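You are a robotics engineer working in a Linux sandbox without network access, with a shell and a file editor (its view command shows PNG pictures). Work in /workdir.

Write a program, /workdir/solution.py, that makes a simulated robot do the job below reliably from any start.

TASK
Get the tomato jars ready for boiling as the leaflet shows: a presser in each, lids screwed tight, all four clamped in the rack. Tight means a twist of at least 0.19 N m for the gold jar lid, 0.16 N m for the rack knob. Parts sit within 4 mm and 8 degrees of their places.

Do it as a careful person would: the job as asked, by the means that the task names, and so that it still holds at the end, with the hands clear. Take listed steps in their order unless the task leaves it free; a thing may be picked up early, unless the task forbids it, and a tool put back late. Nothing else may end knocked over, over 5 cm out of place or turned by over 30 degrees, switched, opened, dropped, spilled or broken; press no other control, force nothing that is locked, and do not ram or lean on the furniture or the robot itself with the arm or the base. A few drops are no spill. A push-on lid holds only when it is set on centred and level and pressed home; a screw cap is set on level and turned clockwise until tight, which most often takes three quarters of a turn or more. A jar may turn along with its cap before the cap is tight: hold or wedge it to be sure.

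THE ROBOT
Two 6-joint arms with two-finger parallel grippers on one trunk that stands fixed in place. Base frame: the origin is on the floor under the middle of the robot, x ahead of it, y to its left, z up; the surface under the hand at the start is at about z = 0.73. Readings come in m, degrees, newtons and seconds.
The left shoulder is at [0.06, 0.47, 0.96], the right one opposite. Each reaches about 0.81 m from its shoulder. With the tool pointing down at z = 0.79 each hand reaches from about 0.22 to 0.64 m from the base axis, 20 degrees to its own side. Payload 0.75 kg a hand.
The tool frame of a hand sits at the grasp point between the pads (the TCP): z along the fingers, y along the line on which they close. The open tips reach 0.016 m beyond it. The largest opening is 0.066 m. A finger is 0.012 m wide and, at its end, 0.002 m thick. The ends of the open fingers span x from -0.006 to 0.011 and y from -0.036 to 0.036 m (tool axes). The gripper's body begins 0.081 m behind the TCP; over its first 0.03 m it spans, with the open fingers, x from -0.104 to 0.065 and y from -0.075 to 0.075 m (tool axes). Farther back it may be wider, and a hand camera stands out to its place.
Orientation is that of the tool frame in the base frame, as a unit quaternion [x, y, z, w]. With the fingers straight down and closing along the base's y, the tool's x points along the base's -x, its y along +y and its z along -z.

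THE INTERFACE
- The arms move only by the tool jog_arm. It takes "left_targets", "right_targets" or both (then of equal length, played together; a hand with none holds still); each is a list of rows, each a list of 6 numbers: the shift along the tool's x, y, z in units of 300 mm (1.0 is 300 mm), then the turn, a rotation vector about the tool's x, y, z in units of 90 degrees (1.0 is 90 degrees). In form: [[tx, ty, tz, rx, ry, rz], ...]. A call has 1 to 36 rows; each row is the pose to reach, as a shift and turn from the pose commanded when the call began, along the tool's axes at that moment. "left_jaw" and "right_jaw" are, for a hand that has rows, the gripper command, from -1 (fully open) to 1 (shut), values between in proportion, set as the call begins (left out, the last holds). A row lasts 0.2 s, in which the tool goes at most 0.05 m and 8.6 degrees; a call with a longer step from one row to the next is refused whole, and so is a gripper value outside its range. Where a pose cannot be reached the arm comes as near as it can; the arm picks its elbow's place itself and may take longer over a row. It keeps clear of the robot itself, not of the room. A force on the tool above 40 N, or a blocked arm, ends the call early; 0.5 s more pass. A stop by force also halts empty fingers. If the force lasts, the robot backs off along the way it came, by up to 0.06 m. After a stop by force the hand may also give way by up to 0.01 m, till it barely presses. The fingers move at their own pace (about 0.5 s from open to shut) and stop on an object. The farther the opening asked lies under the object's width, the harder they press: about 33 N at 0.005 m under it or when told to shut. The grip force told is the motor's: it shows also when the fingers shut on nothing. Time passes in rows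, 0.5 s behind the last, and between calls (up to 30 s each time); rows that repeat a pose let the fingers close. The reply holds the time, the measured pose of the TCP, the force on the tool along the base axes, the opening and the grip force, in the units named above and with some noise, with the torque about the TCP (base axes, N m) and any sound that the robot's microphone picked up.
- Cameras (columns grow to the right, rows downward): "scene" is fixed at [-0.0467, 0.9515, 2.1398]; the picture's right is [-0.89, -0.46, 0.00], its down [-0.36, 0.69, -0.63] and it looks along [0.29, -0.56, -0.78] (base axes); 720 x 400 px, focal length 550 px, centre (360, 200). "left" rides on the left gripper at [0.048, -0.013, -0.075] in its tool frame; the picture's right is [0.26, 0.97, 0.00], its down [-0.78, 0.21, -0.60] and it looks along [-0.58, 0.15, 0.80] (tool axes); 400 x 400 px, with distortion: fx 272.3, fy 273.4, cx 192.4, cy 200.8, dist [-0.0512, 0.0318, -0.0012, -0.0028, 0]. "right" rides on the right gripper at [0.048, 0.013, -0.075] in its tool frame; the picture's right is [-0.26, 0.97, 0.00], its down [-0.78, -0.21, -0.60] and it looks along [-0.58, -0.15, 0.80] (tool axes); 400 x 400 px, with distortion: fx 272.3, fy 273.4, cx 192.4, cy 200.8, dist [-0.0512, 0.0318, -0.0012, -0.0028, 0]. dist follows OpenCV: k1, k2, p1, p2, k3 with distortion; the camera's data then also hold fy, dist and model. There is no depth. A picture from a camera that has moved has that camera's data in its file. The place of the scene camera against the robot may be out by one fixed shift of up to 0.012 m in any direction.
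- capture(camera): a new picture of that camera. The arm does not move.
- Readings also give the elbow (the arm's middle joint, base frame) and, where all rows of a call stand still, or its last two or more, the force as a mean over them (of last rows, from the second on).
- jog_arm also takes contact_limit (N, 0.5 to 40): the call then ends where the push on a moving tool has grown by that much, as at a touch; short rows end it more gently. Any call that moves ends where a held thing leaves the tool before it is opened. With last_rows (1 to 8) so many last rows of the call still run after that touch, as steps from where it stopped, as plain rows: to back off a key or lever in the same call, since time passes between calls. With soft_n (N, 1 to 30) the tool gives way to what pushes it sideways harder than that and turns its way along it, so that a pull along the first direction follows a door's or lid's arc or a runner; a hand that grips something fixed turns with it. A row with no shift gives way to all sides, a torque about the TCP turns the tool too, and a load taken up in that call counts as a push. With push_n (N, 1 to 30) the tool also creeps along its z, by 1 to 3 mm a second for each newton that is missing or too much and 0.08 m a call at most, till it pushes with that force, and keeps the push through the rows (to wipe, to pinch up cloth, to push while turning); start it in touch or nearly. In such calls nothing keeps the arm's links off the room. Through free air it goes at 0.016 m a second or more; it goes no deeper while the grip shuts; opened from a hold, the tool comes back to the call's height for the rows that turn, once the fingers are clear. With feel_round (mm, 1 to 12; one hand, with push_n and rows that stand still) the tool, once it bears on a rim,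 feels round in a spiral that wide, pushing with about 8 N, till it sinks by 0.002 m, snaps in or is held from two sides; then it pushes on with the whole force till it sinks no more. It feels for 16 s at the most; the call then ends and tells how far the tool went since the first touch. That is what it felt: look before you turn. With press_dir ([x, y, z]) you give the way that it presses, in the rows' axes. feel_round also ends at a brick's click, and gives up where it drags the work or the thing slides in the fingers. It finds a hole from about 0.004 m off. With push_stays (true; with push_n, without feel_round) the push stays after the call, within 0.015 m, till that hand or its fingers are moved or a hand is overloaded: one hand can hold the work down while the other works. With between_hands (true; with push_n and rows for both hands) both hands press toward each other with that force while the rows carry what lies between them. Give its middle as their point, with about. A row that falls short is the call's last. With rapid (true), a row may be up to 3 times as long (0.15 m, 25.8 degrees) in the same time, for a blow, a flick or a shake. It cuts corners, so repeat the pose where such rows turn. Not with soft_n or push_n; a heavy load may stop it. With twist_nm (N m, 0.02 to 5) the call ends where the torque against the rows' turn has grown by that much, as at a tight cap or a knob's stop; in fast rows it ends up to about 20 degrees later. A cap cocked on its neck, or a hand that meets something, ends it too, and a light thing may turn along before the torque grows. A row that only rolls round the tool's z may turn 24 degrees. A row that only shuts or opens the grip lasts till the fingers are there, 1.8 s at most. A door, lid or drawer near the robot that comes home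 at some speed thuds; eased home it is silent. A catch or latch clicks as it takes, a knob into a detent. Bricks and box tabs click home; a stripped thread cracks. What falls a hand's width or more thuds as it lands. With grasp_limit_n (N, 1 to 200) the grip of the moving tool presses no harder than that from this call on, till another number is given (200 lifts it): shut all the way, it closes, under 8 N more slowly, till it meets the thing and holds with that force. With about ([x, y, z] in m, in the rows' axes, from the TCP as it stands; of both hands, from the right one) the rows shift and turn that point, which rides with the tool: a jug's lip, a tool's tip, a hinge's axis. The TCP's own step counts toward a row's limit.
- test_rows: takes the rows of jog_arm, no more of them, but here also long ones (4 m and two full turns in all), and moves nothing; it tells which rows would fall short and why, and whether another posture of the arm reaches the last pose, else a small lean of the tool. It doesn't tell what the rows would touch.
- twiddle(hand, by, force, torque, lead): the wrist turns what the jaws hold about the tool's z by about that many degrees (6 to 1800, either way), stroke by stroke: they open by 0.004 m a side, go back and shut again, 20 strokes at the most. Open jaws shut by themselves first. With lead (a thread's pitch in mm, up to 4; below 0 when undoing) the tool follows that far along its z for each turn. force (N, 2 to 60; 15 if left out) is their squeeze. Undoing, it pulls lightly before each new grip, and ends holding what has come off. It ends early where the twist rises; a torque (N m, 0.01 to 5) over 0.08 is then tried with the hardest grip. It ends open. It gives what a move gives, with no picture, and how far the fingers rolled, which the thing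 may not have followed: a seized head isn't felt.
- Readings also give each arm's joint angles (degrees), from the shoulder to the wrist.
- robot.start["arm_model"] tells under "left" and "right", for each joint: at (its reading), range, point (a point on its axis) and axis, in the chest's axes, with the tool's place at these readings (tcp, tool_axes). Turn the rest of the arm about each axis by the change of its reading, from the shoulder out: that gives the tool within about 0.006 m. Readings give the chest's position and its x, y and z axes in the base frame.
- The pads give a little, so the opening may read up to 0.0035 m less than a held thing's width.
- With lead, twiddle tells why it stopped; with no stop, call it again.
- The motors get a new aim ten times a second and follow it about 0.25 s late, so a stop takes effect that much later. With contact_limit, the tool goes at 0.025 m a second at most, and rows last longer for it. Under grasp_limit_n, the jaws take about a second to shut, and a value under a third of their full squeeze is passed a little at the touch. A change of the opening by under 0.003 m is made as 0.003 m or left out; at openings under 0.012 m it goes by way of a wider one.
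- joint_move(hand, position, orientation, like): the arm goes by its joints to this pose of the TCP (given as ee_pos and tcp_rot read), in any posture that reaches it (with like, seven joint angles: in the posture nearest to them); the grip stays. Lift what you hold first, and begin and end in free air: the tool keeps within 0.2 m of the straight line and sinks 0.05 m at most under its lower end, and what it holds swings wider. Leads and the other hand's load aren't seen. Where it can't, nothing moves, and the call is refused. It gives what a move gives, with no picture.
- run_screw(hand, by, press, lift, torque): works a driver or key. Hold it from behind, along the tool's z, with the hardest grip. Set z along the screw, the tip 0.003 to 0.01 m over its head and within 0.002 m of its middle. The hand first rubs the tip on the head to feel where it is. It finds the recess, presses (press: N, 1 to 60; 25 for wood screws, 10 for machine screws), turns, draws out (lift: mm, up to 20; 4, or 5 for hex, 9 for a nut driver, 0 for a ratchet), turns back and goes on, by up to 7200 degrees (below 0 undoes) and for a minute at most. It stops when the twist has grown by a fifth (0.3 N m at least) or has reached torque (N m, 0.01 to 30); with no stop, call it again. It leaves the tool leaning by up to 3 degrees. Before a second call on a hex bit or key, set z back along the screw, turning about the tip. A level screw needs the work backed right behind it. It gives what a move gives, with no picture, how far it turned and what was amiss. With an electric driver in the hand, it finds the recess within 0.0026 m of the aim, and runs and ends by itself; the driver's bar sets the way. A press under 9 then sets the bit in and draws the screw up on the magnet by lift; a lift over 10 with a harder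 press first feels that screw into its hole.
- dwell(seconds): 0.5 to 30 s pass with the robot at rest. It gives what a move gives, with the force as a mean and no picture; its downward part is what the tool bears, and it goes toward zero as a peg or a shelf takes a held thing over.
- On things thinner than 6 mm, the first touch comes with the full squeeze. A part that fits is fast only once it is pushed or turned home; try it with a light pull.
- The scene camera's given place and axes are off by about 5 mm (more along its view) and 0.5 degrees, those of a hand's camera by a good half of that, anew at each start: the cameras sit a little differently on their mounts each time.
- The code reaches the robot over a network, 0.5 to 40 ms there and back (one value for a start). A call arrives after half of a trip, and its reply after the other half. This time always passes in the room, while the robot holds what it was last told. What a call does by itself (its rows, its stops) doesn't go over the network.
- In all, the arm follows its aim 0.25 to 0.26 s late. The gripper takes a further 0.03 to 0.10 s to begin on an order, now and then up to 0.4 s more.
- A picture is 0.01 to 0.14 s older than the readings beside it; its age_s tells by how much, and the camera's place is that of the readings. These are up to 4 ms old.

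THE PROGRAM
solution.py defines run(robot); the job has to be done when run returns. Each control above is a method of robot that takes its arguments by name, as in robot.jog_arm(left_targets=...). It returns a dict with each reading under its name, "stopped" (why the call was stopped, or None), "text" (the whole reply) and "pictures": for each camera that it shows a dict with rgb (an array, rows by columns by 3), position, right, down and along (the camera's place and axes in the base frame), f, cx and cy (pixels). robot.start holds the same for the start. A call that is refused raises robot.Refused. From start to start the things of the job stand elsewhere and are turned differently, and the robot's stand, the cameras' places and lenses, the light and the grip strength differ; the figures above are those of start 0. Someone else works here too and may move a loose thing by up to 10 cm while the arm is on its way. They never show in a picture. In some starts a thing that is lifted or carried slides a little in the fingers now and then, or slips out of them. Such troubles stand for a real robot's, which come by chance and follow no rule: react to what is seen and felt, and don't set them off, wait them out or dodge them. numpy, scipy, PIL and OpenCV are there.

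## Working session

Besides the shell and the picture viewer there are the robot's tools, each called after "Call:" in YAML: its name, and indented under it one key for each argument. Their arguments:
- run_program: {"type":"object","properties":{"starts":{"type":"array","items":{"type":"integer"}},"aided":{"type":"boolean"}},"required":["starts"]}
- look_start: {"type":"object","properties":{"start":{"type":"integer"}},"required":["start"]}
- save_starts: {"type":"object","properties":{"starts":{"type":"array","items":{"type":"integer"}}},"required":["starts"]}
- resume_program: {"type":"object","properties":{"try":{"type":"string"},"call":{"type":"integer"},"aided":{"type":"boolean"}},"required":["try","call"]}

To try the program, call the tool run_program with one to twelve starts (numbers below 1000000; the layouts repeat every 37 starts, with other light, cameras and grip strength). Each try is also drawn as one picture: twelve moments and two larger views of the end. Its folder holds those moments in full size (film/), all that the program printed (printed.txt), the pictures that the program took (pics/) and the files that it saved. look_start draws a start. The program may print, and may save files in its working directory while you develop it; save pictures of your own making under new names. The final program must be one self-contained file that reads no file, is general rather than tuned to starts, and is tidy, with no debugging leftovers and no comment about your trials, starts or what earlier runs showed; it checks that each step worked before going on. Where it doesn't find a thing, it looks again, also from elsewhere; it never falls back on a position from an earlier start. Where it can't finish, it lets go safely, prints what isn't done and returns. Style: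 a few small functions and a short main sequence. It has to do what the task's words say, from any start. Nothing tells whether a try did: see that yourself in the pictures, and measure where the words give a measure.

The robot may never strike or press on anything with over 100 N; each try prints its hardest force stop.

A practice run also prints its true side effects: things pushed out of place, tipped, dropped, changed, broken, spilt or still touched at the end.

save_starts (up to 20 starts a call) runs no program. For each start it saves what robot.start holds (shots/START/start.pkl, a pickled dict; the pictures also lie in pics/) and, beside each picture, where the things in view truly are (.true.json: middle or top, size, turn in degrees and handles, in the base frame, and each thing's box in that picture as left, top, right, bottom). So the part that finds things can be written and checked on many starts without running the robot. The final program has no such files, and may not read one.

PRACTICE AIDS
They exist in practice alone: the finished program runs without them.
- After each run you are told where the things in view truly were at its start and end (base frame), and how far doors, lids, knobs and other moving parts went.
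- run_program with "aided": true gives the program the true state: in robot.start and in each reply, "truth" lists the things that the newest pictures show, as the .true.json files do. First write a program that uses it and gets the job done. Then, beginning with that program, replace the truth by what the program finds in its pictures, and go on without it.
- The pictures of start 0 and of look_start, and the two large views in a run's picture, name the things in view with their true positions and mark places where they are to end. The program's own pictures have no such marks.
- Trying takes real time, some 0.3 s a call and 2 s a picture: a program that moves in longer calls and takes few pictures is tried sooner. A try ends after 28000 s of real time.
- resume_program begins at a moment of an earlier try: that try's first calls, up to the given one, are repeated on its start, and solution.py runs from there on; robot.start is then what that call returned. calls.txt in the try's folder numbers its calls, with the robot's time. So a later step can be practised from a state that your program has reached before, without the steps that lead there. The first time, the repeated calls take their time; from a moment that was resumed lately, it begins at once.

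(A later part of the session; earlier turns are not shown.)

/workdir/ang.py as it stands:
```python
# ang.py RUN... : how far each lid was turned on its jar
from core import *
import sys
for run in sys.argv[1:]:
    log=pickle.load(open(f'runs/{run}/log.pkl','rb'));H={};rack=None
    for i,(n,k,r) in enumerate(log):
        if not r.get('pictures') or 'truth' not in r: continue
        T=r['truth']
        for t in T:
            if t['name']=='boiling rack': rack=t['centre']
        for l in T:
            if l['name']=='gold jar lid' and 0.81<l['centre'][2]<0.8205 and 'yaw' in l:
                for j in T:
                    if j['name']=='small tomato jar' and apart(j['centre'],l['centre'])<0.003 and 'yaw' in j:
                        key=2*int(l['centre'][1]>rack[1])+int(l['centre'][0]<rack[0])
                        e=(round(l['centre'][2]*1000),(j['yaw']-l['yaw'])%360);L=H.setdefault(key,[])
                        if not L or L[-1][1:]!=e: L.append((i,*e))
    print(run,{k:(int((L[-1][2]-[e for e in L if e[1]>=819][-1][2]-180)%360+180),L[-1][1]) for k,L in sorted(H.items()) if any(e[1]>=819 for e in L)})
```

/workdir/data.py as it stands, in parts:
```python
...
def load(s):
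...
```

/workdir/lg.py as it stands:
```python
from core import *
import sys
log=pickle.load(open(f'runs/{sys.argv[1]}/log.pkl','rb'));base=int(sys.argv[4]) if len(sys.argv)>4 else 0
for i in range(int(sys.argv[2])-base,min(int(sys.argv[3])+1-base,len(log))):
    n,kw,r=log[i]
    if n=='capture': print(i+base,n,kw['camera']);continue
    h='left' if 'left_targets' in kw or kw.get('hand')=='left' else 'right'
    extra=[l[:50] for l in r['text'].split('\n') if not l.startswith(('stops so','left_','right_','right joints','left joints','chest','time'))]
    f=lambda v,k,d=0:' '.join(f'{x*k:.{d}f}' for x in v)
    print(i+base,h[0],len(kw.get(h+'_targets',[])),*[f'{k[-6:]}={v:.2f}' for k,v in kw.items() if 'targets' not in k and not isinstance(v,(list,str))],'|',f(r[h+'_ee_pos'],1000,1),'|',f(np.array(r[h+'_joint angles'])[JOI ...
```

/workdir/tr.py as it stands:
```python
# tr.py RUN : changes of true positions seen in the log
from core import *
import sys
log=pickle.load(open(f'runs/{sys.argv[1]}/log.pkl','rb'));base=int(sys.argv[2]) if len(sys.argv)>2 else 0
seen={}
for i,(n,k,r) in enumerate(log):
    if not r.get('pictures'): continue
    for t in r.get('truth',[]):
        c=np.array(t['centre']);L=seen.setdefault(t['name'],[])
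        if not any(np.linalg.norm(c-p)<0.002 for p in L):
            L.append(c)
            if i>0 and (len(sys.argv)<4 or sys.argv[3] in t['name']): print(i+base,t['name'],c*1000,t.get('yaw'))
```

Call:
run_program:
  starts: [1,3,12,23,2,4,6,7,9,10]
  aided: true

```text
start 1: the program ran to its end; ended at 2203 s after 1143 calls; force stops 1, the hardest at 42 N; side effects: none; picture: runs/037_start1/film.png
truly, at the start (base frame, m): boiling rack middle [0.517, -0.003, 0.794], turned -92.0 degrees; small tomato jar middle [0.525, 0.18, 0.779], turned -90.0 degrees; jar presser middle [0.454, 0.229, 0.746], turned -73.0 degrees; small tomato jar middle [0.613, 0.165, 0.779], turned 124.0 degrees; jar presser middle [0.335, 0.232, 0.738], turned 27.0 degrees; small tomato jar middle [0.603, 0.303, 0.779], turned -25.0 degrees; jar presser middle [0.44, 0.317, 0.746], turned 72.0 degrees; small tomato jar middle [0.689, 0.309, 0.779], turned 174.0 degrees; jar presser middle [0.334, 0.37, 0.738], turned -146.0 degrees; clamp plate middle [0.644, -0.2, 0.748], turned -90.0 degrees; gold jar lid middle [0.455, -0.17, 0.744], turned -90.0 degrees; gold jar lid middle [0.431, -0.333, 0.744], turned -139.0 degrees; gold jar lid middle [0.633, -0.331, 0.744], turned -10.0 degrees; gold jar lid middle [0.535, -0.234, 0.744], turned 19.0 degrees; rack knob middle [0.515, -0.34, 0.748], turned -90.0 degrees; tomato jar board middle [0.565, 0.265, 0.734], turned -90.0 degrees
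truly, at the end (base frame, m): boiling rack middle [0.308, -0.004, 0.794], turned -99.0 degrees; small tomato jar middle [0.346, -0.056, 0.778], turned 67.0 degrees; jar presser middle [0.272, 0.047, 0.807], turned -104.0 degrees; small tomato jar middle [0.361, 0.032, 0.778], turned 76.0 degrees; jar presser middle [0.255, -0.044, 0.807], turned 132.0 degrees; small tomato jar middle [0.255, -0.043, 0.778], turned -79.0 degrees; jar presser middle [0.362, 0.031, 0.807], turned 42.0 degrees; small tomato jar middle [0.271, 0.049, 0.778], turned 105.0 degrees; jar presser middle [0.345, -0.055, 0.807], turned 9.0 degrees; clamp plate middle [0.644, -0.2, 0.748], turned -90.0 degrees; gold jar lid middle [0.288, -0.099, 0.743], turned -71.0 degrees; gold jar lid middle [0.346, -0.056, 0.815], turned 157.0 degrees; gold jar lid middle [0.271, 0.049, 0.819], turned 57.0 degrees; gold jar lid middle [0.361, 0.032, 0.819], turned 50.0 degrees; rack knob middle [0.515, -0.34, 0.748], turned -90.0 degrees; tomato jar board middle [0.565, 0.265, 0.734], turned -90.0 degrees
Trouble: the left arm cannot put a jar there
Trouble: a lid has not gone down on its thread
Trouble: a lid has not gone down on its thread
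Trouble: a lid has not gone down on its thread
Trouble: a lid has not gone down on its thread
Not done: tightening lid 2

start 3: the program ran to its end; ended at 711 s after 314 calls; force stops 0; side effects: none; picture: runs/037_start3/film.png
truly, at the start (base frame, m): boiling rack middle [0.462, 0.016, 0.794], turned -1.0 degrees; small tomato jar middle [0.475, 0.18, 0.779], turned -90.0 degrees; jar presser middle [0.652, 0.282, 0.746], turned -6.0 degrees; small tomato jar middle [0.558, 0.244, 0.779], turned -118.0 degrees; jar presser middle [0.402, 0.231, 0.746], turned -90.0 degrees; small tomato jar middle [0.6, 0.351, 0.779], turned 93.0 degrees; jar presser middle [0.367, 0.325, 0.744], turned -138.0 degrees; small tomato jar middle [0.51, 0.365, 0.779], turned 144.0 degrees; jar presser middle [0.32, 0.233, 0.738], turned 6.0 degrees; clamp plate middle [0.594, -0.2, 0.748], turned -90.0 degrees; gold jar lid middle [0.405, -0.17, 0.744], turned -90.0 degrees; gold jar lid middle [0.386, -0.332, 0.744], turned 69.0 degrees; gold jar lid middle [0.487, -0.17, 0.744], turned -90.0 degrees; gold jar lid middle [0.595, -0.328, 0.744], turned 126.0 degrees; rack knob middle [0.465, -0.34, 0.748], turned -90.0 degrees; tomato jar board middle [0.515, 0.265, 0.734], turned -90.0 degrees
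truly, at the end (base frame, m): boiling rack middle [0.291, -0.001, 0.794], turned -2.0 degrees; small tomato jar middle [0.243, -0.046, 0.778], turned -58.0 degrees; jar presser middle [0.652, 0.282, 0.746], turned -6.0 degrees; small tomato jar middle [0.34, 0.041, 0.778], turned 123.0 degrees; jar presser middle [0.402, 0.231, 0.746], turned -90.0 degrees; small tomato jar middle [0.519, 0.351, 0.767], turned 90.0 degrees; jar presser middle [0.367, 0.325, 0.744], turned -138.0 degrees; small tomato jar middle [0.334, -0.049, 0.778], turned -81.0 degrees; jar presser middle [0.32, 0.233, 0.738], turned 6.0 degrees; clamp plate middle [0.594, -0.2, 0.748], turned -90.0 degrees; gold jar lid middle [0.405, -0.17, 0.744], turned -90.0 degrees; gold jar lid middle [0.386, -0.332, 0.744], turned 69.0 degrees; gold jar lid middle [0.487, -0.17, 0.744], turned -90.0 degrees; gold jar lid middle [0.595, -0.328, 0.744], turned 126.0 degrees; rack knob middle [0.465, -0.34, 0.748], turned -90.0 degrees; tomato jar board middle [0.515, 0.265, 0.734], turned -90.0 degrees
Trouble: the left arm was stopped: stopped in row 20 (left hand): the held thing left the tool; the commanded pose is now the measured one
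Trouble: the left arm was stopped: stopped in row 9 (left hand): the held thing left the tool; the commanded pose is now the measured one
Trouble: no jar is to be seen
Trouble: no jar is to be seen
Trouble: no jar is to be seen
Not done: jar 4

start 12: the program ran to its end; ended at 2002 s after 1104 calls; force stops 4, the hardest at 43 N; side effects: none; picture: runs/037_start12/film.png
truly, at the start (base frame, m): boiling rack middle [0.48, 0.005, 0.794], turned -90.0 degrees; small tomato jar middle [0.475, 0.18, 0.779], turned -90.0 degrees; jar presser middle [0.402, 0.163, 0.746], turned -90.0 degrees; small tomato jar middle [0.67, 0.277, 0.776], turned -9.0 degrees; jar presser middle [0.377, 0.255, 0.746], turned -179.0 degrees; small tomato jar middle [0.591, 0.159, 0.779], turned -108.0 degrees; jar presser middle [0.298, 0.256, 0.738], turned 97.0 degrees; small tomato jar middle [0.527, 0.319, 0.779], turned -146.0 degrees; jar presser middle [0.28, 0.381, 0.738], turned -6.0 degrees; clamp plate middle [0.594, -0.2, 0.748], turned -90.0 degrees; gold jar lid middle [0.383, -0.364, 0.743], turned 41.0 degrees; gold jar lid middle [0.361, -0.253, 0.742], turned 4.0 degrees; gold jar lid middle [0.487, -0.17, 0.744], turned -90.0 degrees; gold jar lid middle [0.542, -0.38, 0.744], turned -172.0 degrees; rack knob middle [0.465, -0.34, 0.748], turned -90.0 degrees; jar lid board middle [0.515, -0.255, 0.734], turned -90.0 degrees
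truly, at the end (base frame, m): boiling rack middle [0.295, 0.0, 0.794], turned -88.0 degrees; small tomato jar middle [0.25, -0.046, 0.778], turned 173.0 degrees; small tomato jar middle [0.246, 0.046, 0.778], turned 136.0 degrees; small tomato jar middle [0.341, 0.048, 0.778], turned 92.0 degrees; small tomato jar middle [0.342, -0.043, 0.778], turned -114.0 degrees; clamp plate middle [0.295, 0.001, 0.832], turned -45.0 degrees; gold jar lid middle [0.342, -0.043, 0.815], turned -68.0 degrees; gold jar lid middle [0.25, -0.046, 0.815], turned -95.0 degrees; gold jar lid middle [0.246, 0.046, 0.815], turned -172.0 degrees; gold jar lid middle [0.341, 0.048, 0.815], turned 121.0 degrees; rack knob middle [0.295, 0.0, 0.852], turned -42.0 degrees; jar lid board middle [0.513, -0.253, 0.734], turned -91.0 degrees; tomato jar board middle [0.515, 0.265, 0.734], turned -90.0 degrees

start 23: the program ran to its end; ended at 638 s after 292 calls; force stops 0; side effects: none; picture: runs/037_start23/film.png
truly, at the start (base frame, m): boiling rack middle [0.542, 0.004, 0.794], turned 0.0 degrees; small tomato jar middle [0.493, 0.17, 0.779], turned 177.0 degrees; jar presser middle [0.371, 0.17, 0.745], turned 98.0 degrees; small tomato jar middle [0.538, 0.294, 0.779], turned 49.0 degrees; jar presser middle [0.341, 0.239, 0.738], turned -22.0 degrees; small tomato jar middle [0.59, 0.166, 0.779], turned 113.0 degrees; jar presser middle [0.384, 0.36, 0.746], turned 81.0 degrees; small tomato jar middle [0.636, 0.318, 0.779], turned 72.0 degrees; jar presser middle [0.305, 0.328, 0.738], turned 44.0 degrees; clamp plate middle [0.594, -0.2, 0.748], turned -90.0 degrees; gold jar lid middle [0.405, -0.17, 0.744], turned -90.0 degrees; gold jar lid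 middle [0.363, -0.311, 0.742], turned 122.0 degrees; gold jar lid middle [0.487, -0.17, 0.744], turned -90.0 degrees; gold jar lid middle [0.587, -0.334, 0.744], turned 145.0 degrees; rack knob middle [0.465, -0.34, 0.748], turned -90.0 degrees; tomato jar board middle [0.515, 0.264, 0.734], turned -90.0 degrees
truly, at the end (base frame, m): boiling rack middle [0.281, -0.006, 0.794], turned 9.0 degrees; small tomato jar middle [0.243, -0.06, 0.778], turned 121.0 degrees; jar presser middle [0.371, 0.17, 0.745], turned 98.0 degrees; small tomato jar middle [0.334, -0.045, 0.778], turned -152.0 degrees; jar presser middle [0.341, 0.239, 0.738], turned -22.0 degrees; small tomato jar middle [0.508, 0.163, 0.767], turned 92.0 degrees; jar presser middle [0.384, 0.36, 0.746], turned 81.0 degrees; small tomato jar middle [0.32, 0.046, 0.778], turned 20.0 degrees; jar presser middle [0.305, 0.328, 0.738], turned 44.0 degrees; clamp plate middle [0.594, -0.2, 0.748], turned -90.0 degrees; gold jar lid middle [0.405, -0.17, 0.744], turned -90.0 degrees; gold jar lid middle [0.363, -0.311, 0.742], turned 122.0 degrees; gold jar lid middle [0.487, -0.17, 0.744], turned -90.0 degrees; gold jar lid middle [0.587, -0.334, 0.744], turned 145.0 degrees; rack knob middle [0.465, -0.34, 0.748], turned -90.0 degrees; tomato jar board middle [0.515, 0.264, 0.734], turned -90.0 degrees
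Trouble: the left arm was stopped: stopped in row 8 (left hand): the held thing left the tool; the commanded pose is now the measured one
Trouble: no jar is to be seen
Trouble: no jar is to be seen
Trouble: no jar is to be seen
Not done: jar 4

start 2: the program ran to its end; ended at 2542 s after 1377 calls; force stops 3, the hardest at 42 N; side effects: none; picture: runs/037_start2/film.png
truly, at the start (base frame, m): boiling rack middle [0.53, -0.045, 0.794], turned -90.0 degrees; small tomato jar middle [0.525, 0.13, 0.779], turned -90.0 degrees; jar presser middle [0.57, 0.316, 0.746], turned 134.0 degrees; small tomato jar middle [0.571, 0.237, 0.779], turned 10.0 degrees; jar presser middle [0.32, 0.317, 0.738], turned 122.0 degrees; small tomato jar middle [0.668, 0.117, 0.779], turned 80.0 degrees; jar presser middle [0.35, 0.186, 0.738], turned -10.0 degrees; small tomato jar middle [0.677, 0.211, 0.779], turned 128.0 degrees; jar presser middle [0.452, 0.317, 0.746], turned -90.0 degrees; clamp plate middle [0.646, -0.222, 0.748], turned 94.0 degrees; gold jar lid middle [0.455, -0.22, 0.744], turned -90.0 degrees; gold jar lid middle [0.449, -0.372, 0.744], turned 106.0 degrees; gold jar lid middle [0.525, -0.193, 0.744], turned -91.0 degrees; gold jar lid middle [0.541, -0.31, 0.744], turned -90.0 degrees; rack knob middle [0.515, -0.39, 0.748], turned -90.0 degrees; tomato jar board middle [0.565, 0.215, 0.734], turned -90.0 degrees
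truly, at the end (base frame, m): boiling rack middle [0.291, 0.002, 0.794], turned -99.0 degrees; small tomato jar middle [0.239, -0.037, 0.778], turned -22.0 degrees; small tomato jar middle [0.33, -0.05, 0.778], turned 112.0 degrees; small tomato jar middle [0.254, 0.055, 0.778], turned -136.0 degrees; small tomato jar middle [0.345, 0.04, 0.778], turned -60.0 degrees; clamp plate middle [0.291, 0.003, 0.832], turned 135.0 degrees; gold jar lid middle [0.239, -0.037, 0.815], turned -6.0 degrees; gold jar lid middle [0.33, -0.05, 0.815], turned -6.0 degrees; gold jar lid middle [0.254, 0.055, 0.815], turned -178.0 degrees; gold jar lid middle [0.345, 0.04, 0.815], turned -165.0 degrees; rack knob middle [0.291, 0.002, 0.852], turned -27.0 degrees; tomato jar board middle [0.565, 0.215, 0.734], turned -90.0 degrees; jar lid board middle [0.565, -0.305, 0.734], turned -90.0 degrees
Trouble: a lid has not gone down on its thread
Trouble: a lid has not gone down on its thread

start 4: the program ran to its end; ended at 1969 s after 1059 calls; force stops 0; side effects: none; picture: runs/037_start4/film.png
truly, at the start (base frame, m): boiling rack middle [0.446, -0.037, 0.794], turned -90.0 degrees; small tomato jar middle [0.482, 0.121, 0.779], turned -107.0 degrees; jar presser middle [0.363, 0.111, 0.743], turned 73.0 degrees; small tomato jar middle [0.566, 0.318, 0.779], turned -99.0 degrees; jar presser middle [0.271, 0.229, 0.738], turned 127.0 degrees; small tomato jar middle [0.608, 0.197, 0.779], turned -52.0 degrees; jar presser middle [0.402, 0.249, 0.746], turned -90.0 degrees; small tomato jar middle [0.491, 0.221, 0.779], turned 35.0 degrees; jar presser middle [0.36, 0.32, 0.743], turned -127.0 degrees; clamp plate middle [0.594, -0.25, 0.748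], turned -90.0 degrees; gold jar lid middle [0.405, -0.22, 0.744], turned -90.0 degrees; gold jar lid middle [0.258, -0.342, 0.736], turned -47.0 degrees; gold jar lid middle [0.487, -0.22, 0.744], turned -90.0 degrees; gold jar lid middle [0.585, -0.36, 0.744], turned -130.0 degrees; tomato jar board middle [0.515, 0.215, 0.734], turned -90.0 degrees; jar lid board middle [0.515, -0.305, 0.734], turned -90.0 degrees
truly, at the end (base frame, m): boiling rack middle [0.292, 0.001, 0.794], turned -92.0 degrees; small tomato jar middle [0.342, 0.045, 0.778], turned 65.0 degrees; small tomato jar middle [0.244, -0.041, 0.778], turned 108.0 degrees; small tomato jar middle [0.249, 0.049, 0.778], turned 103.0 degrees; small tomato jar middle [0.336, -0.045, 0.778], turned 89.0 degrees; clamp plate middle [0.293, 0.001, 0.832], turned -47.0 degrees; gold jar lid middle [0.244, -0.041, 0.815], turned 179.0 degrees; gold jar lid middle [0.336, -0.045, 0.815], turned -162.0 degrees; gold jar lid middle [0.342, 0.045, 0.815], turned 180.0 degrees; gold jar lid middle [0.249, 0.049, 0.815], turned 172.0 degrees; rack knob middle [0.292, 0.001, 0.852], turned -46.0 degrees; tomato jar board middle [0.515, 0.215, 0.734], turned -90.0 degrees; jar lid board middle [0.515, -0.305, 0.734], turned -90.0 degrees

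start 6: the program ran to its end; ended at 2029 s after 1111 calls; force stops 1, the hardest at 44 N; side effects: none; picture: runs/037_start6/film.png
truly, at the start (base frame, m): boiling rack middle [0.441, -0.101, 0.794], turned -92.0 degrees; small tomato jar middle [0.476, 0.084, 0.779], turned -90.0 degrees; jar presser middle [0.369, 0.068, 0.745], turned -48.0 degrees; small tomato jar middle [0.484, 0.226, 0.779], turned -103.0 degrees; jar presser middle [0.291, 0.276, 0.738], turned -161.0 degrees; small tomato jar middle [0.559, 0.121, 0.779], turned -49.0 degrees; jar presser middle [0.324, 0.154, 0.738], turned -100.0 degrees; small tomato jar middle [0.598, 0.255, 0.779], turned -137.0 degrees; jar presser middle [0.404, 0.271, 0.746], turned -90.0 degrees; clamp plate middle [0.594, -0.3, 0.748], turned -90.0 degrees; gold jar lid middle [0.405, -0.27, 0.744], turned -90.0 degrees; gold jar lid middle [0.45, -0.373, 0.744], turned 114.0 degrees; gold jar lid middle [0.487, -0.27, 0.744], turned -90.0 degrees; gold jar lid middle [0.556, -0.426, 0.744], turned -76.0 degrees; rack knob middle [0.465, -0.44, 0.748], turned -90.0 degrees; tomato jar board middle [0.516, 0.169, 0.734], turned -90.0 degrees
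truly, at the end (base frame, m): boiling rack middle [0.289, -0.029, 0.794], turned -93.0 degrees; small tomato jar middle [0.24, -0.074, 0.778], turned 160.0 degrees; small tomato jar middle [0.333, -0.076, 0.778], turned -62.0 degrees; small tomato jar middle [0.247, 0.018, 0.778], turned 120.0 degrees; jar presser middle [0.245, 0.019, 0.807], turned 114.0 degrees; small tomato jar middle [0.338, 0.013, 0.778], turned 50.0 degrees; clamp plate middle [0.29, -0.029, 0.832], turned -43.0 degrees; gold jar lid middle [0.333, -0.076, 0.815], turned -166.0 degrees; gold jar lid middle [0.24, -0.074, 0.815], turned 23.0 degrees; gold jar lid middle [0.338, 0.013, 0.815], turned -170.0 degrees; gold jar lid middle [0.247, 0.018, 0.815], turned -127.0 degrees; rack knob middle [0.289, -0.029, 0.852], turned -28.0 degrees; jar lid board middle [0.515, -0.355, 0.734], turned -90.0 degrees; tomato jar board middle [0.516, 0.169, 0.734], turned -90.0 degrees; orange t-shirt middle [0.626, 0.458, 0.767], its own corners (two of the hem, then the upper outer ends) [[0.559, 0.456, 0.738], [0.615, 0.46, 0.737], [0.659, 0.363, 0.737], [0.572, 0.535, 0.737]], the middle of its top edge [0.73, 0.447, 0.738], 21% lying open; small wash basket middle [0.63, 0.448, 0.763], turned -90.0 degrees

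start 7: the program ran to its end; ended at 2692 s after 1509 calls; force stops 11, the hardest at 42 N; side effects: none; picture: runs/037_start7/film.png
truly, at the start (base frame, m): boiling rack middle [0.42, -0.098, 0.794], turned 180.0 degrees; small tomato jar middle [0.464, 0.08, 0.779], turned -90.0 degrees; jar presser middle [0.373, 0.067, 0.746], turned -143.0 degrees; small tomato jar middle [0.5, 0.251, 0.779], turned 179.0 degrees; jar presser middle [0.391, 0.131, 0.746], turned -90.0 degrees; small tomato jar middle [0.578, 0.07, 0.779], turned 56.0 degrees; jar presser middle [0.278, 0.279, 0.738], turned -92.0 degrees; small tomato jar middle [0.602, 0.201, 0.779], turned -17.0 degrees; jar presser middle [0.273, 0.17, 0.738], turned -64.0 degrees; clamp plate middle [0.594, -0.3, 0.748], turned -90.0 degrees; gold jar lid middle [0.405, -0.27, 0.744], turned -90.0 degrees; gold jar lid middle [0.262, -0.326, 0.736], turned -141.0 degrees; gold jar lid middle [0.487, -0.27, 0.744], turned -90.0 degrees; gold jar lid middle [0.536, -0.456, 0.744], turned 169.0 degrees; rack knob middle [0.465, -0.44, 0.748], turned -90.0 degrees; tomato jar board middle [0.504, 0.165, 0.734], turned -90.0 degrees
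truly, at the end (base frame, m): boiling rack middle [0.292, -0.04, 0.794], turned 178.0 degrees; small tomato jar middle [0.244, -0.083, 0.778], turned 171.0 degrees; jar presser middle [0.248, 0.008, 0.807], turned -119.0 degrees; small tomato jar middle [0.336, -0.086, 0.778], turned -151.0 degrees; jar presser middle [0.339, 0.005, 0.807], turned -179.0 degrees; small tomato jar middle [0.248, 0.009, 0.778], turned -15.0 degrees; small tomato jar middle [0.339, 0.005, 0.778], turned -155.0 degrees; clamp plate middle [0.594, -0.3, 0.748], turned -90.0 degrees; gold jar lid middle [0.244, -0.083, 0.815], turned 177.0 degrees; gold jar lid middle [0.336, -0.086, 0.815], turned 121.0 degrees; gold jar lid middle [0.339, 0.005, 0.815], turned -125.0 degrees; gold jar lid middle [0.248, 0.009, 0.819], turned -112.0 degrees; rack knob middle [0.465, -0.44, 0.748], turned -90.0 degrees; tomato jar board middle [0.504, 0.165, 0.734], turned -90.0 degrees; jar lid board middle [0.515, -0.355, 0.734], turned -90.0 degrees; orange t-shirt middle [0.627, 0.458, 0.767], its own corners (two of the hem, then the upper outer ends) [[0.559, 0.456, 0.738], [0.615, 0.46, 0.737], [0.659, 0.363, 0.737], [0.572, 0.535, 0.737]], the middle of its top edge [0.73, 0.447, 0.738], 21% lying open
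Trouble: a presser is no longer where it was
Trouble: a lid does not get tight
Trouble: a lid does not get tight
Trouble: a lid does not get tight
Trouble: a lid does not get tight
Not done: tightening lid 3

start 9: the program ran to its end; ended at 2007 s after 1089 calls; force stops 0; side effects: none; picture: runs/037_start9/film.png
truly, at the start (base frame, m): boiling rack middle [0.48, 0.105, 0.794], turned -90.0 degrees; small tomato jar middle [0.499, 0.288, 0.779], turned -167.0 degrees; jar presser middle [0.369, 0.275, 0.745], turned -83.0 degrees; small tomato jar middle [0.511, 0.427, 0.779], turned 68.0 degrees; jar presser middle [0.339, 0.334, 0.738], turned 94.0 degrees; small tomato jar middle [0.605, 0.46, 0.779], turned 154.0 degrees; jar presser middle [0.376, 0.487, 0.746], turned 87.0 degrees; small tomato jar middle [0.613, 0.363, 0.779], turned 87.0 degrees; jar presser middle [0.294, 0.415, 0.738], turned -28.0 degrees; clamp plate middle [0.592, -0.099, 0.748], turned -88.0 degrees; gold jar lid middle [0.388, -0.243, 0.744], turned -83.0 degrees; gold jar lid middle [0.592, -0.248, 0.744], turned 67.0 degrees; gold jar lid middle [0.483, -0.115, 0.744], turned -158.0 degrees; rack knob middle [0.469, -0.244, 0.748], turned -88.0 degrees; tomato jar board middle [0.515, 0.365, 0.734], turned -90.0 degrees; jar lid board middle [0.515, -0.157, 0.734], turned -88.0 degrees
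truly, at the end (base frame, m): boiling rack middle [0.291, 0.033, 0.794], turned -83.0 degrees; small tomato jar middle [0.251, -0.016, 0.778], turned -57.0 degrees; small tomato jar middle [0.343, -0.005, 0.778], turned -114.0 degrees; small tomato jar middle [0.33, 0.085, 0.778], turned -69.0 degrees; small tomato jar middle [0.241, 0.072, 0.778], turned -53.0 degrees; jar presser middle [0.342, -0.007, 0.807], turned 160.0 degrees; clamp plate middle [0.292, 0.033, 0.832], turned -52.0 degrees; gold jar lid middle [0.251, -0.016, 0.815], turned -173.0 degrees; gold jar lid middle [0.343, -0.005, 0.815], turned 160.0 degrees; gold jar lid middle [0.241, 0.072, 0.815], turned 18.0 degrees; gold jar lid middle [0.33, 0.085, 0.815], turned 53.0 degrees; rack knob middle [0.291, 0.033, 0.852], turned -51.0 degrees; tomato jar board middle [0.515, 0.365, 0.734], turned -90.0 degrees; jar lid board middle [0.515, -0.157, 0.734], turned -88.0 degrees

start 10: the program ran to its end; ended at 1960 s after 1054 calls; force stops 1, the hardest at 42 N; side effects: none; picture: runs/037_start10/film.png
truly, at the start (base frame, m): boiling rack middle [0.475, -0.041, 0.794], turned -89.0 degrees; small tomato jar middle [0.475, 0.13, 0.779], turned -90.0 degrees; jar presser middle [0.402, 0.113, 0.746], turned -90.0 degrees; small tomato jar middle [0.475, 0.257, 0.779], turned 71.0 degrees; jar presser middle [0.295, 0.207, 0.738], turned 2.0 degrees; small tomato jar middle [0.554, 0.115, 0.779], turned 110.0 degrees; jar presser middle [0.41, 0.184, 0.746], turned -164.0 degrees; small tomato jar middle [0.562, 0.274, 0.779], turned 24.0 degrees; jar presser middle [0.281, 0.271, 0.738], turned -168.0 degrees; clamp plate middle [0.594, -0.25, 0.748],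 turned -90.0 degrees; gold jar lid middle [0.405, -0.22, 0.744], turned -90.0 degrees; gold jar lid middle [0.31, -0.32, 0.736], turned -44.0 degrees; gold jar lid middle [0.487, -0.22, 0.744], turned -90.0 degrees; gold jar lid middle [0.557, -0.374, 0.744], turned -34.0 degrees; rack knob middle [0.465, -0.39, 0.748], turned -90.0 degrees; tomato jar board middle [0.515, 0.215, 0.734], turned -90.0 degrees
truly, at the end (base frame, m): boiling rack middle [0.291, 0.0, 0.794], turned -91.0 degrees; small tomato jar middle [0.244, -0.044, 0.778], turned 34.0 degrees; small tomato jar middle [0.336, -0.045, 0.778], turned 113.0 degrees; small tomato jar middle [0.244, 0.047, 0.778], turned -100.0 degrees; small tomato jar middle [0.339, 0.044, 0.778], turned -176.0 degrees; clamp plate middle [0.292, 0.0, 0.832], turned -47.0 degrees; gold jar lid middle [0.244, -0.044, 0.815], turned 179.0 degrees; gold jar lid middle [0.336, -0.045, 0.815], turned -127.0 degrees; gold jar lid middle [0.339, 0.044, 0.815], turned 179.0 degrees; gold jar lid middle [0.244, 0.047, 0.815], turned -84.0 degrees; rack knob middle [0.291, 0.0, 0.852], turned -30.0 degrees; tomato jar board middle [0.515, 0.215, 0.734], turned -90.0 degrees; jar lid board middle [0.515, -0.305, 0.734], turned -90.0 degrees
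```

```bash
cd /workdir; ls -la runs/037*/log.pkl | awk '{print $5,$9}'; python ang.py 037_start{1,12,2,4,6,7,9,10}; grep -n "" runs/037_start3/log.txt | cut -d: -f2- | cut -c1-170 | sed -n '5,75p'
```

```text
59128483 runs/037_start1/log.pkl
47597207 runs/037_start10/log.pkl
44181861 runs/037_start12/log.pkl
60030602 runs/037_start2/log.pkl
23979743 runs/037_start23/log.pkl
25375285 runs/037_start3/log.pkl
42179310 runs/037_start4/log.pkl
47349250 runs/037_start6/log.pkl
74530300 runs/037_start7/log.pkl
46867238 runs/037_start9/log.pkl
037_start1 {0: (350, 815), 2: (360, 819), 3: (360, 819)}
037_start12 {0: (356, 815), 1: (355, 815), 2: (356, 815), 3: (354, 815)}
037_start2 {0: (355, 815), 1: (360, 815), 2: (352, 815), 3: (349, 815)}
037_start4 {0: (350, 815), 1: (353, 815), 2: (350, 815), 3: (352, 815)}
037_start6 {0: (358, 815), 1: (351, 815), 2: (355, 815), 3: (354, 815)}
037_start7 {0: (353, 815), 1: (353, 815), 2: (354, 815), 3: (360, 819)}
037_start9 {0: (351, 815), 1: (354, 815), 2: (351, 815), 3: (351, 815)}
037_start10 {0: (355, 815), 1: (352, 815), 2: (354, 815), 3: (351, 815)}
62 survey [('c', 594, -200), ('j', 512, 364), ('j', 601, 350), ('j', 560, 244), ('j', 476, 180), ('l', 487, -170), ('l', 386, -332), ('l', 595, -328), ('l', 405, -169), (
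62 done looking over the table 124s
62 == pack ['jar', 0]
67 rack [464.89  15.99] 0.77
67   plan [27.46 20.  ]
73 rack [464.35  16.24] 0.61
77   gripped 7.6 [2.47 0.18 5.62]
78   slid [452.17   8.12 730.  ] [462.21  18.05 729.93] [16.3, -13.1, -6.4]
79   slid [300.   0. 730.] [291.19   1.44 729.6 ] [8.8, -13.6, -9.9]
86 rack [292.3   -1.76] 0.71
90   fit jar [512.   365.03 737.67] 0.2 0.84
90   plan [25.53 12.  ]
94   fit jar [511.68 365.09 737.75] 0.4 0.85
100   gripped 55.8 [3.02 0.55 8.03]
105   held [ 0.79 -0.12 -0.35 -0.22  0.43 -0.  ] 0.75
106   watch [-0.16  0.56  0.27] 0.71
107   over [ 0.99  0.1  27.83]
109   down [ 0.76 -0.68 -0.5 ] [-0.4, 0.3, 3.3]
116 rack [292.4   -1.89] 0.78
116   fit jar [334.52 -48.4  736.91] 1.4 0.73
116 done jar 1 228s
116 == pack ['jar', 1]
120   fit jar [477.2  179.56 737.15] 0.2 0.87
120   plan [28.75  0.  ]
123   fit jar [477.07 180.12 737.45] 0.2 0.81
127   gripped 55.6 [3.08 0.02 9.  ]
131   held [ 0.6  -0.1  -0.72  0.1   0.4  -0.  ] 0.8
132   watch [-0.27  0.68  0.29] 0.77
134   over [-0.24  0.14 28.51]
136   down [-0.43 -0.27 -0.19] [1.9, -3.4, 4.8]
142 rack [292.41  -1.91] 0.79
142   fit jar [244.   -45.72 736.53] 1.3 0.79
142 done jar 2 75s
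142 == pack ['jar', 2]
146   fit jar [559.99 244.09 737.86] 0.3 0.84
146   plan [28.83  4.  ]
150   fit jar [559.82 244.55 737.66] 0.3 0.83
158   gripped 56.0 [ 3.77 -0.    9.66]
160 TROUBLE the left arm was stopped: stopped in row 20 (left hand): the held thing left the tool; the commanded pose is now the measured one
188 rack [292.07  -0.84] 0.83
188 survey [('c', 594, -200), ('j', 403, 80), ('j', 601, 350), ('l', 487, -169), ('l', 385, -332), ('l', 595, -328), ('l', 405, -169), ('k', 465, -339), ('p', 370, 325), 
188 == pack ['jar', 2]
193 rack [292.44  -1.9 ] 0.8
197   fit jar [403.13  80.36 729.84] 0.8 0.8
197   plan [29.34  0.  ]
199   fit jar [403.98  80.25 729.55] 0.4 0.85
202   gripped 56.0 [3.39 0.17 8.88]
205   held [ 0.37 -0.05 -0.22  0.03  0.15 -0.  ] 0.83
206   watch [-0.27  0.51  0.64] 0.87
209   over [ 0.2   0.44 28.6 ]
211   down [ 1.78 -0.96 -0.66] [-4.4, 4.2, 10.2]
217 rack [292.27  -1.76] 0.88
217   fit jar [341.48  41.3  736.23] 0.5 0.78
217 done jar 3 237s
217 == pack ['jar', 3]
221   fit jar [601.93 351.63 737.87] 0.3 0.81
221   plan [28.99  4.  ]
223   fit jar [601.52 351.73 738.03] 0.6 0.84
226   gripped 56.0 [ 3.19 -0.28  7.99]
227 TROUBLE the left arm was stopped: stopped in row 9 (left hand): the held thing left the tool; the commanded pose is now the measured one
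255 rack [292.04  -0.95] 0.87
255 survey [('c', 594, -200), ('l', 487, -169), ('l', 386, -332), ('l', 595, -328), ('l', 405, -169), ('k', 465, -339), ('p', 370, 325), ('p', 654, 282), ('p', 403, 231),
255 == pack ['jar', 3]
255 TROUBLE no jar is to be seen
283 rack [291.96  -0.83] 0.87
283 survey [('c', 594, -200), ('l', 487, -170), ('l', 386, -332), ('l', 595, -328), ('l', 405, -169), ('k', 466, -340), ('p', 370, 325), ('p', 654, 282), ('p', 403, 231),
283 == pack ['jar', 3]
283 TROUBLE no jar is to be seen
311 rack [292.14  -0.92] 0.87
311 survey [('c', 594, -200), ('l', 487, -169), ('l', 386, -332), ('l', 595, -328), ('l', 405, -169), ('k', 466, -339), ('p', 653, 282), ('p', 370, 325), ('p', 404, 230),
311 == pack ['jar', 3]
```

```bash
cd /workdir && cut -c1-170 runs/037_start23/log.txt | tail -28 | head -16; python tr.py 037_start23 0 "tomato jar"; python tr.py 037_start3 0 "tomato jar"
```

```text
159   plan [27.83 16.  ]
162   fit jar [639.81 329.31 737.87] 0.6 0.83
175   gripped 56.2 [ 2.82 -0.28  9.22]
180   held [ 0.18  0.16  0.25  0.3  -0.19 -0.  ] 0.71
181   watch [1.23 1.92 0.97] 0.88
182   over [-0.65  0.4  28.57]
184   down [ 0.89 -0.4  -0.01] [-0.6, 1.1, 4.8]
190 rack [291.45  -1.23] 0.9
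190   fit jar [329.25  52.35 736.46] 0.6 0.8
190 done jar 3 93s
190 == pack ['jar', 3]
194   fit jar [596.78 176.65 737.86] 0.5 0.85
194   plan [25.67 16.  ]
197   fit jar [596.69 176.85 737.67] 0.7 0.84
204   gripped 55.4 [ 2.11 -0.66  7.2 ]
205 TROUBLE the left arm was stopped: stopped in row 8 (left hand): the held thing left the tool; the commanded pose is now the measured one
72 tomato jar leaflet [785.  34. 863.] -92.0
109 small tomato jar [335. -44. 819.] -151.0
123 small tomato jar [334. -45. 778.] -152.0
144 small tomato jar [242. -57. 816.] 121.0
153 small tomato jar [243. -60. 778.] 121.0
180 small tomato jar [321.  46. 816.] 20.0
188 small tomato jar [320.  46. 778.] 20.0
210 small tomato jar [508. 163. 767.] 92.0
105 small tomato jar [334. -50. 819.] -81.0
114 small tomato jar [334. -49. 778.] -81.0
131 small tomato jar [244. -47. 819.] -58.0
140 small tomato jar [243. -46. 778.] -58.0
165 small tomato jar [402.  80. 771.] 172.0
205 small tomato jar [339.  43. 820.] 123.0
215 small tomato jar [340.  41. 778.] 123.0
232 small tomato jar [519. 351. 767.] 90.0
```

```bash
cd /workdir && python lg.py 037_start3 157 162; echo; python lg.py 037_start3 225 229; echo; python lg.py 037_start23 203 207; python - <<'E'
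from core import *
log=pickle.load(open('runs/037_start3/log.pkl','rb'))
print(log[227][2]['text']);print(np.array(log[227][1]['left_targets'])[:,:3]*300)
print(log[160][2]['text'])
print([t for t in log[232][2]['truth'] if 'small tomato' in t['name']])
E
```

```text
157 l 3 | 561.1 243.5 801.1 | 24 48 65 0 64 2 | 63.6 | -10 5 1 | 0.04
158 l 3 ft_jaw=1.00 | 560.9 243.5 801.2 | 24 48 65 0 64 2 | 56.0 | -7 3 -0 | 0.09
159 l 5 | 559.1 244.3 828.6 | 24 46 63 0 69 2 | 56.0 | 1 0 -9 | 0.1
160 l 25 | 360.6 59.8 842.4 | 53 36 79 2 62 -35 | 0.0 | 0 -2 -1 | 0.02 stopped in row 20 (left hand): the held thing left
161 l 3 ft_jaw=0.76 | 360.6 59.8 842.4 | 53 36 79 2 62 -35 | 8.0 | 1 -2 -0 | 0.07
162 l 6 | 360.4 61.0 886.9 | 53 33 76 2 69 -35 | 8.0 | 1 -1 -6 | -0.14

225 l 9 | 602.3 350.9 799.6 | 12 49 63 1 65 -2 | 64.0 | -0 -0 4 | -0.08
226 l 3 ft_jaw=1.00 | 602.6 350.8 799.3 | 12 49 63 1 65 -2 | 56.0 | 11 -3 6 | -0.13
227 l 9 | 601.8 350.6 873.2 | 12 44 59 1 74 -2 | 0.0 | -6 0 -1 | 0.06 stopped in row 9 (left hand): the held thing left 
228 l 3 ft_jaw=0.76 | 601.4 350.7 873.1 | 12 44 59 1 74 -2 | 8.0 | -1 -0 0 | -0.04
229 l 4 | 600.3 351.4 883.2 | 12 43 58 1 76 -2 | 8.0 | 2 -1 -6 | 0.02

203 l 4 | 591.1 166.9 799.3 | 29 52 58 3 53 -4 | 64.0 | -2 -0 1 | -0.01
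204 l 3 ft_jaw=1.00 | 591.2 167.1 799.3 | 29 52 58 3 53 -4 | 55.4 | -4 2 1 | -0.09
205 l 9 | 591.4 166.5 887.6 | 29 47 51 2 66 -3 | 0.0 | 10 -4 2 | -0.07 stopped in row 8 (left hand): the held thing left 
206 l 3 ft_jaw=0.76 | 591.2 166.4 886.8 | 29 47 51 3 66 -3 | 8.2 | -1 -1 -0 | 0.03
207 l 3 | 590.7 166.2 890.0 | 29 47 51 3 67 -3 | 8.2 | -0 -1 -4 | 0.04
time: 512.5
left_ee_pos: [0.6018, 0.3506, 0.8732]
left_tcp_rot: [0.119, 0.992, -0.01, 0.029]
left_ft_force: [-6.0, 0.5, -1.0]
left_torque: [0.02, -0.13, 0.06]
left_finger_gap: 0.0
left_grip_force: 22.6
left_joint angles: [12.1, 43.6, 0.0, 58.7, 0.8, 74.4, -1.8]
left_elbow: [0.304, 0.4167, 1.1359]
right_ee_pos: [0.2974, -0.2685, 0.9843]
right_tcp_rot: [0.714, -0.674, -0.13, -0.138]
right_ft_force: [-0.5, 0.5, 1.7]
right_torque: [-0.09, 0.0, -0.02]
right_finger_gap: 0.066
right_grip_force: 0.0
right_joint angles: [28.2, -14.0, 0.0, 122.6, 21.6, 62.5, -73.7]
right_elbow: [0.047, -0.477, 1.265]
left joints allow a turn about the tool's z of: [170.0, -170.0]
chest position: [-0.0, 0.0001, 0.96]
chest axes: [[1.0, 0.0, 0.0], [0.0, 1.0, 0.0], [0.0, 0.0, 1.0]]
stopped in row 9 (left hand): the held thing left the tool; the commanded pose is now the measured one
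[[ -4.19  -0.2  -10.09]
 [ -8.19  -0.41 -20.27]
 [ -8.52  -0.46 -30.97]
 [ -8.81   4.39 -45.64]
 [ -9.28   4.32 -61.58]
 [ -9.69   4.25 -76.2 ]
 [ -9.98   4.19 -86.89]
 [-10.09   4.17 -91.03]
 [-10.09   4.17 -91.03]]
time: 358.4
left_ee_pos: [0.3606, 0.0598, 0.8424]
left_tcp_rot: [0.688, 0.724, -0.024, 0.027]
left_ft_force: [0.2, -1.6, -1.2]
left_torque: [0.04, -0.02, 0.02]
left_finger_gap: 0.0
left_grip_force: 21.4
left_joint angles: [52.9, 35.9, 0.0, 79.0, 2.5, 61.7, -35.3]
left_elbow: [0.195, 0.2909, 1.168]
right_ee_pos: [0.2976, -0.2683, 0.9848]
right_tcp_rot: [0.715, -0.673, -0.129, -0.135]
right_ft_force: [-1.9, -0.3, 0.9]
right_torque: [-0.09, -0.01, -0.04]
right_finger_gap: 0.066
right_grip_force: 0.0
right_joint angles: [28.4, -13.9, 0.0, 122.4, 21.3, 62.8, -73.5]
right_elbow: [0.0468, -0.4769, 1.2661]
left joints allow a turn about the tool's z of: [140.0, -210.0]
chest position: [-0.0, 0.0001, 0.96]
chest axes: [[1.0, 0.0, 0.0], [0.0, 1.0, 0.0], [0.0, 0.0, 1.0]]
stopped in row 20 (left hand): the held thing left the tool; the commanded pose is now the measured one
[{'name': 'small tomato jar', 'centre': [0.243, -0.046, 0.778], 'size': [0.057, 0.057, 0.082], 'yaw': -58.0, 'tilt': 0, 'foot_top_z': [0.737, 0.819]}, {'name': 'small tomato jar', 'centre': [0.34, 0.041, 0.778], 'size': [0.057, 0.057, 0.082], 'yaw': 123.0, 'tilt': 0, 'foot_top_z': [0.737, 0.819]}, {'name': 'small tomato jar', 'centre': [0.519, 0.351, 0.767], 'size': [0.057, 0.057, 0.082], 'yaw': 90.0, 'tilt': 90, 'foot_top_z': [0.738, 0.795]}, {'name': 'small tomato jar', 'centre': [0.334, -0.049, 0.778], 'size': [0.057, 0.057, 0.082], 'yaw': -81.0, 'tilt': 0, 'foot_top_z': [0.737, 0.819]}]
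```

View /workdir/runs/037_start3/film.png

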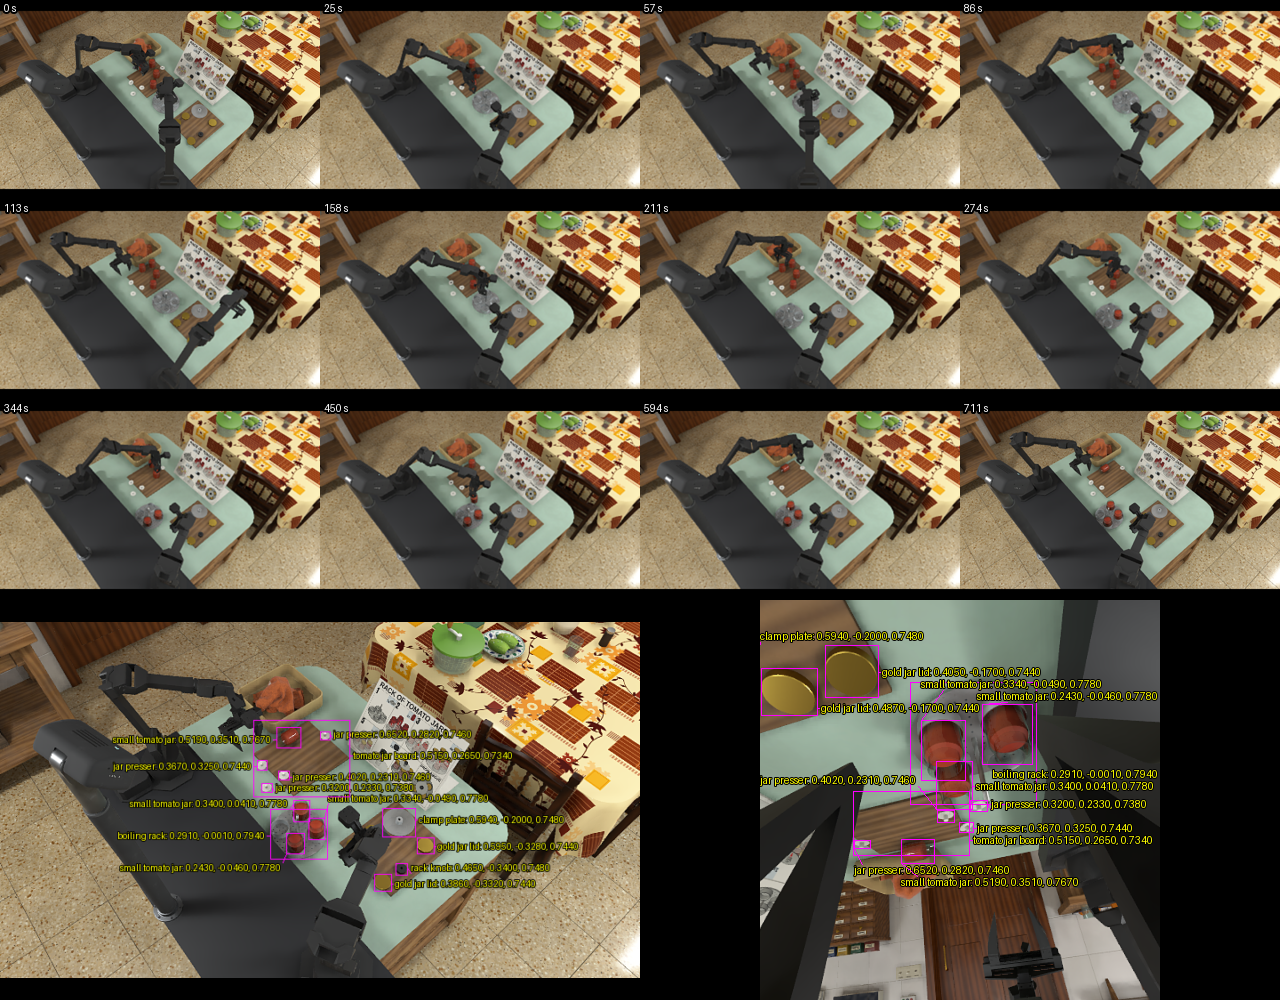

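```bash
cd /workdir && grep -B8 -A12 "cannot put" runs/037_start1/log.txt | cut -c1-150; echo ...; awk '/pack \[.lid., 1/{f=1} f' runs/037_start1/log.txt | head -14 | cut -c1-150;  echo ...; awk '/tighten_lid \[1/{f=1} f' runs/037_start1/log.txt | head -30 | cut -c1-190
```

```text
91 rack [294.37  -1.1 ] 0.15
97 rack [281.48 -54.78] 0.79
101 rack [281.48 -54.94] 0.74
106 rack [281.88 -55.98] 0.71
110   fit jar [522.58 179.65 737.89] 0.4 0.87
110   plan [ 6.06 20.  ]
114   fit jar [523.62 178.6  737.45] 1.0 0.79
118   gripped 55.9 [ 2.6  -0.46  7.4 ]
118 TROUBLE the left arm cannot put a jar there
123   held [ 3.78 -1.17 -3.57  1.42  0.45 -0.  ] 0.71
155 rack [281.56 -55.29] 0.82
155 survey [('c', 642, -200), ('j', 599, 302), ('j', 609, 164), ('j', 682, 309), ('j', 278, 294), ('l', 631, -331), ('l', 453, -170), ('l', 533, -234)
155 == pack ['jar', 0]
159 rack [281.49 -55.07] 0.73
159   plan [29.92  0.  ]
161 rack [281.37 -55.18] 0.67
164   gripped 7.5 [3.4  0.05 5.51]
165   slid [320.68 -47.59 730.  ] [312.08 -49.92 729.04] [-10.2, -12.3, -1.3]
166   slid [300.   0. 730.] [305.32  -3.51 732.51] [-7.3, -18.0, -4.5]
173 rack [305.85  -2.51] 0.74
178 rack [306.21  -3.49] 0.75
...
450 == pack ['lid', 1]
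450   fit jar [250.96 -38.16 736.41] 3.2 0.65
454   fit lid [ 453.34 -169.92  738.64] 1.3 0.92
454   plan [29.92  0.  ]
456   fit lid [ 452.81 -170.63  739.64] 0.2 0.97
463   gripped 55.1 [ 3.32 -0.02 11.33]
467   held [ 0.06  0.09 -0.51  0.25  0.37  0.  ] 0.94
468   watch [-0.09 -1.07  0.35] 0.95
470   over [-0.33  0.12  9.82]
471   caught [253.14 -34.42 817.06]
472   down [ 1.76  2.08 -1.61] [-0.1, 1.1, 1.7]
478 rack [305.8  -2.6] 0.74
478   fit lid [248.11 -38.38 806.16] 3.1 0.58
478 done lid 2 136s
...
612 == tighten_lid [1]
612   fit lid [247.99 -37.65 806.79] 6.3 0.61
617   watch [-0.11 -0.96  0.2 ] 0.91
623   rub 32.5 0 [ -2.91  -2.08 -10.92] [0.24 0.31] [2.7, 4.8, 19.0]
631   rub 32.5 1 [ -4.64  -0.46 -11.84] [] [-6.3, -10.4, 30.2]
633    twist 0 angle nan jar -63
638   rub 32.5 -1 [-5.98 -1.96 -7.34] [] [0.6, 6.7, 29.4]
640    twist 0 angle nan jar -63
650   rub 32.5 1 [-0.55  6.61 -3.52] [0.28 0.3  0.35] [-5.6, -6.7, 29.4]
652    twist 0 angle nan jar -80
664   rub 32.5 -1 [-0.88 -0.38  0.68] [0.43 0.47 0.35 0.48 0.42 0.32] [1.3, 2.0, 31.6]
666    twist 0.327 angle nan jar -106
676   rub 32.5 1 [ 1.25  6.89 -0.01] [0.24 0.23 0.31] [-3.0, -4.9, 29.0]
678    twist 0.327 angle nan jar -111
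690   rub 32.5 -1 [-1.68  0.69  0.57] [0.42 0.49 0.48 0.48 0.42 0.4 ] [2.4, 7.7, 29.8]
692    twist 0.353 angle nan jar -144
702   rub 32.5 1 [4.76 4.72 1.  ] [0.32 0.28 0.29 0.35 0.37] [-3.7, -7.6, 28.4]
704    twist 0.207 angle nan jar -167
704   twist 0.296
709 rack [305.8   -2.82] 0.74
709   fit lid [247.64 -39.14 805.11] 7.0 0.61
709 TROUBLE a lid has not gone down on its thread
737 rack [305.88  -3.29] 0.89
737 survey [('c', 642, -200), ('k', 513, -340)]
737 == tighten_lid [1]
741 rack [305.7   -3.01] 0.75
741   fit lid [247.78 -39.27 804.76] 6.7 0.57
746   watch [ 0.25 -0.94 -0.05] 0.91
751   rub 32.5 0 [ -5.25  -4.32 -12.75] [] [0.8, 4.5, 32.4]
762   rub 32.5 1 [-0.44  1.35 -9.09] [] [-3.5, -5.7, 19.1]
```

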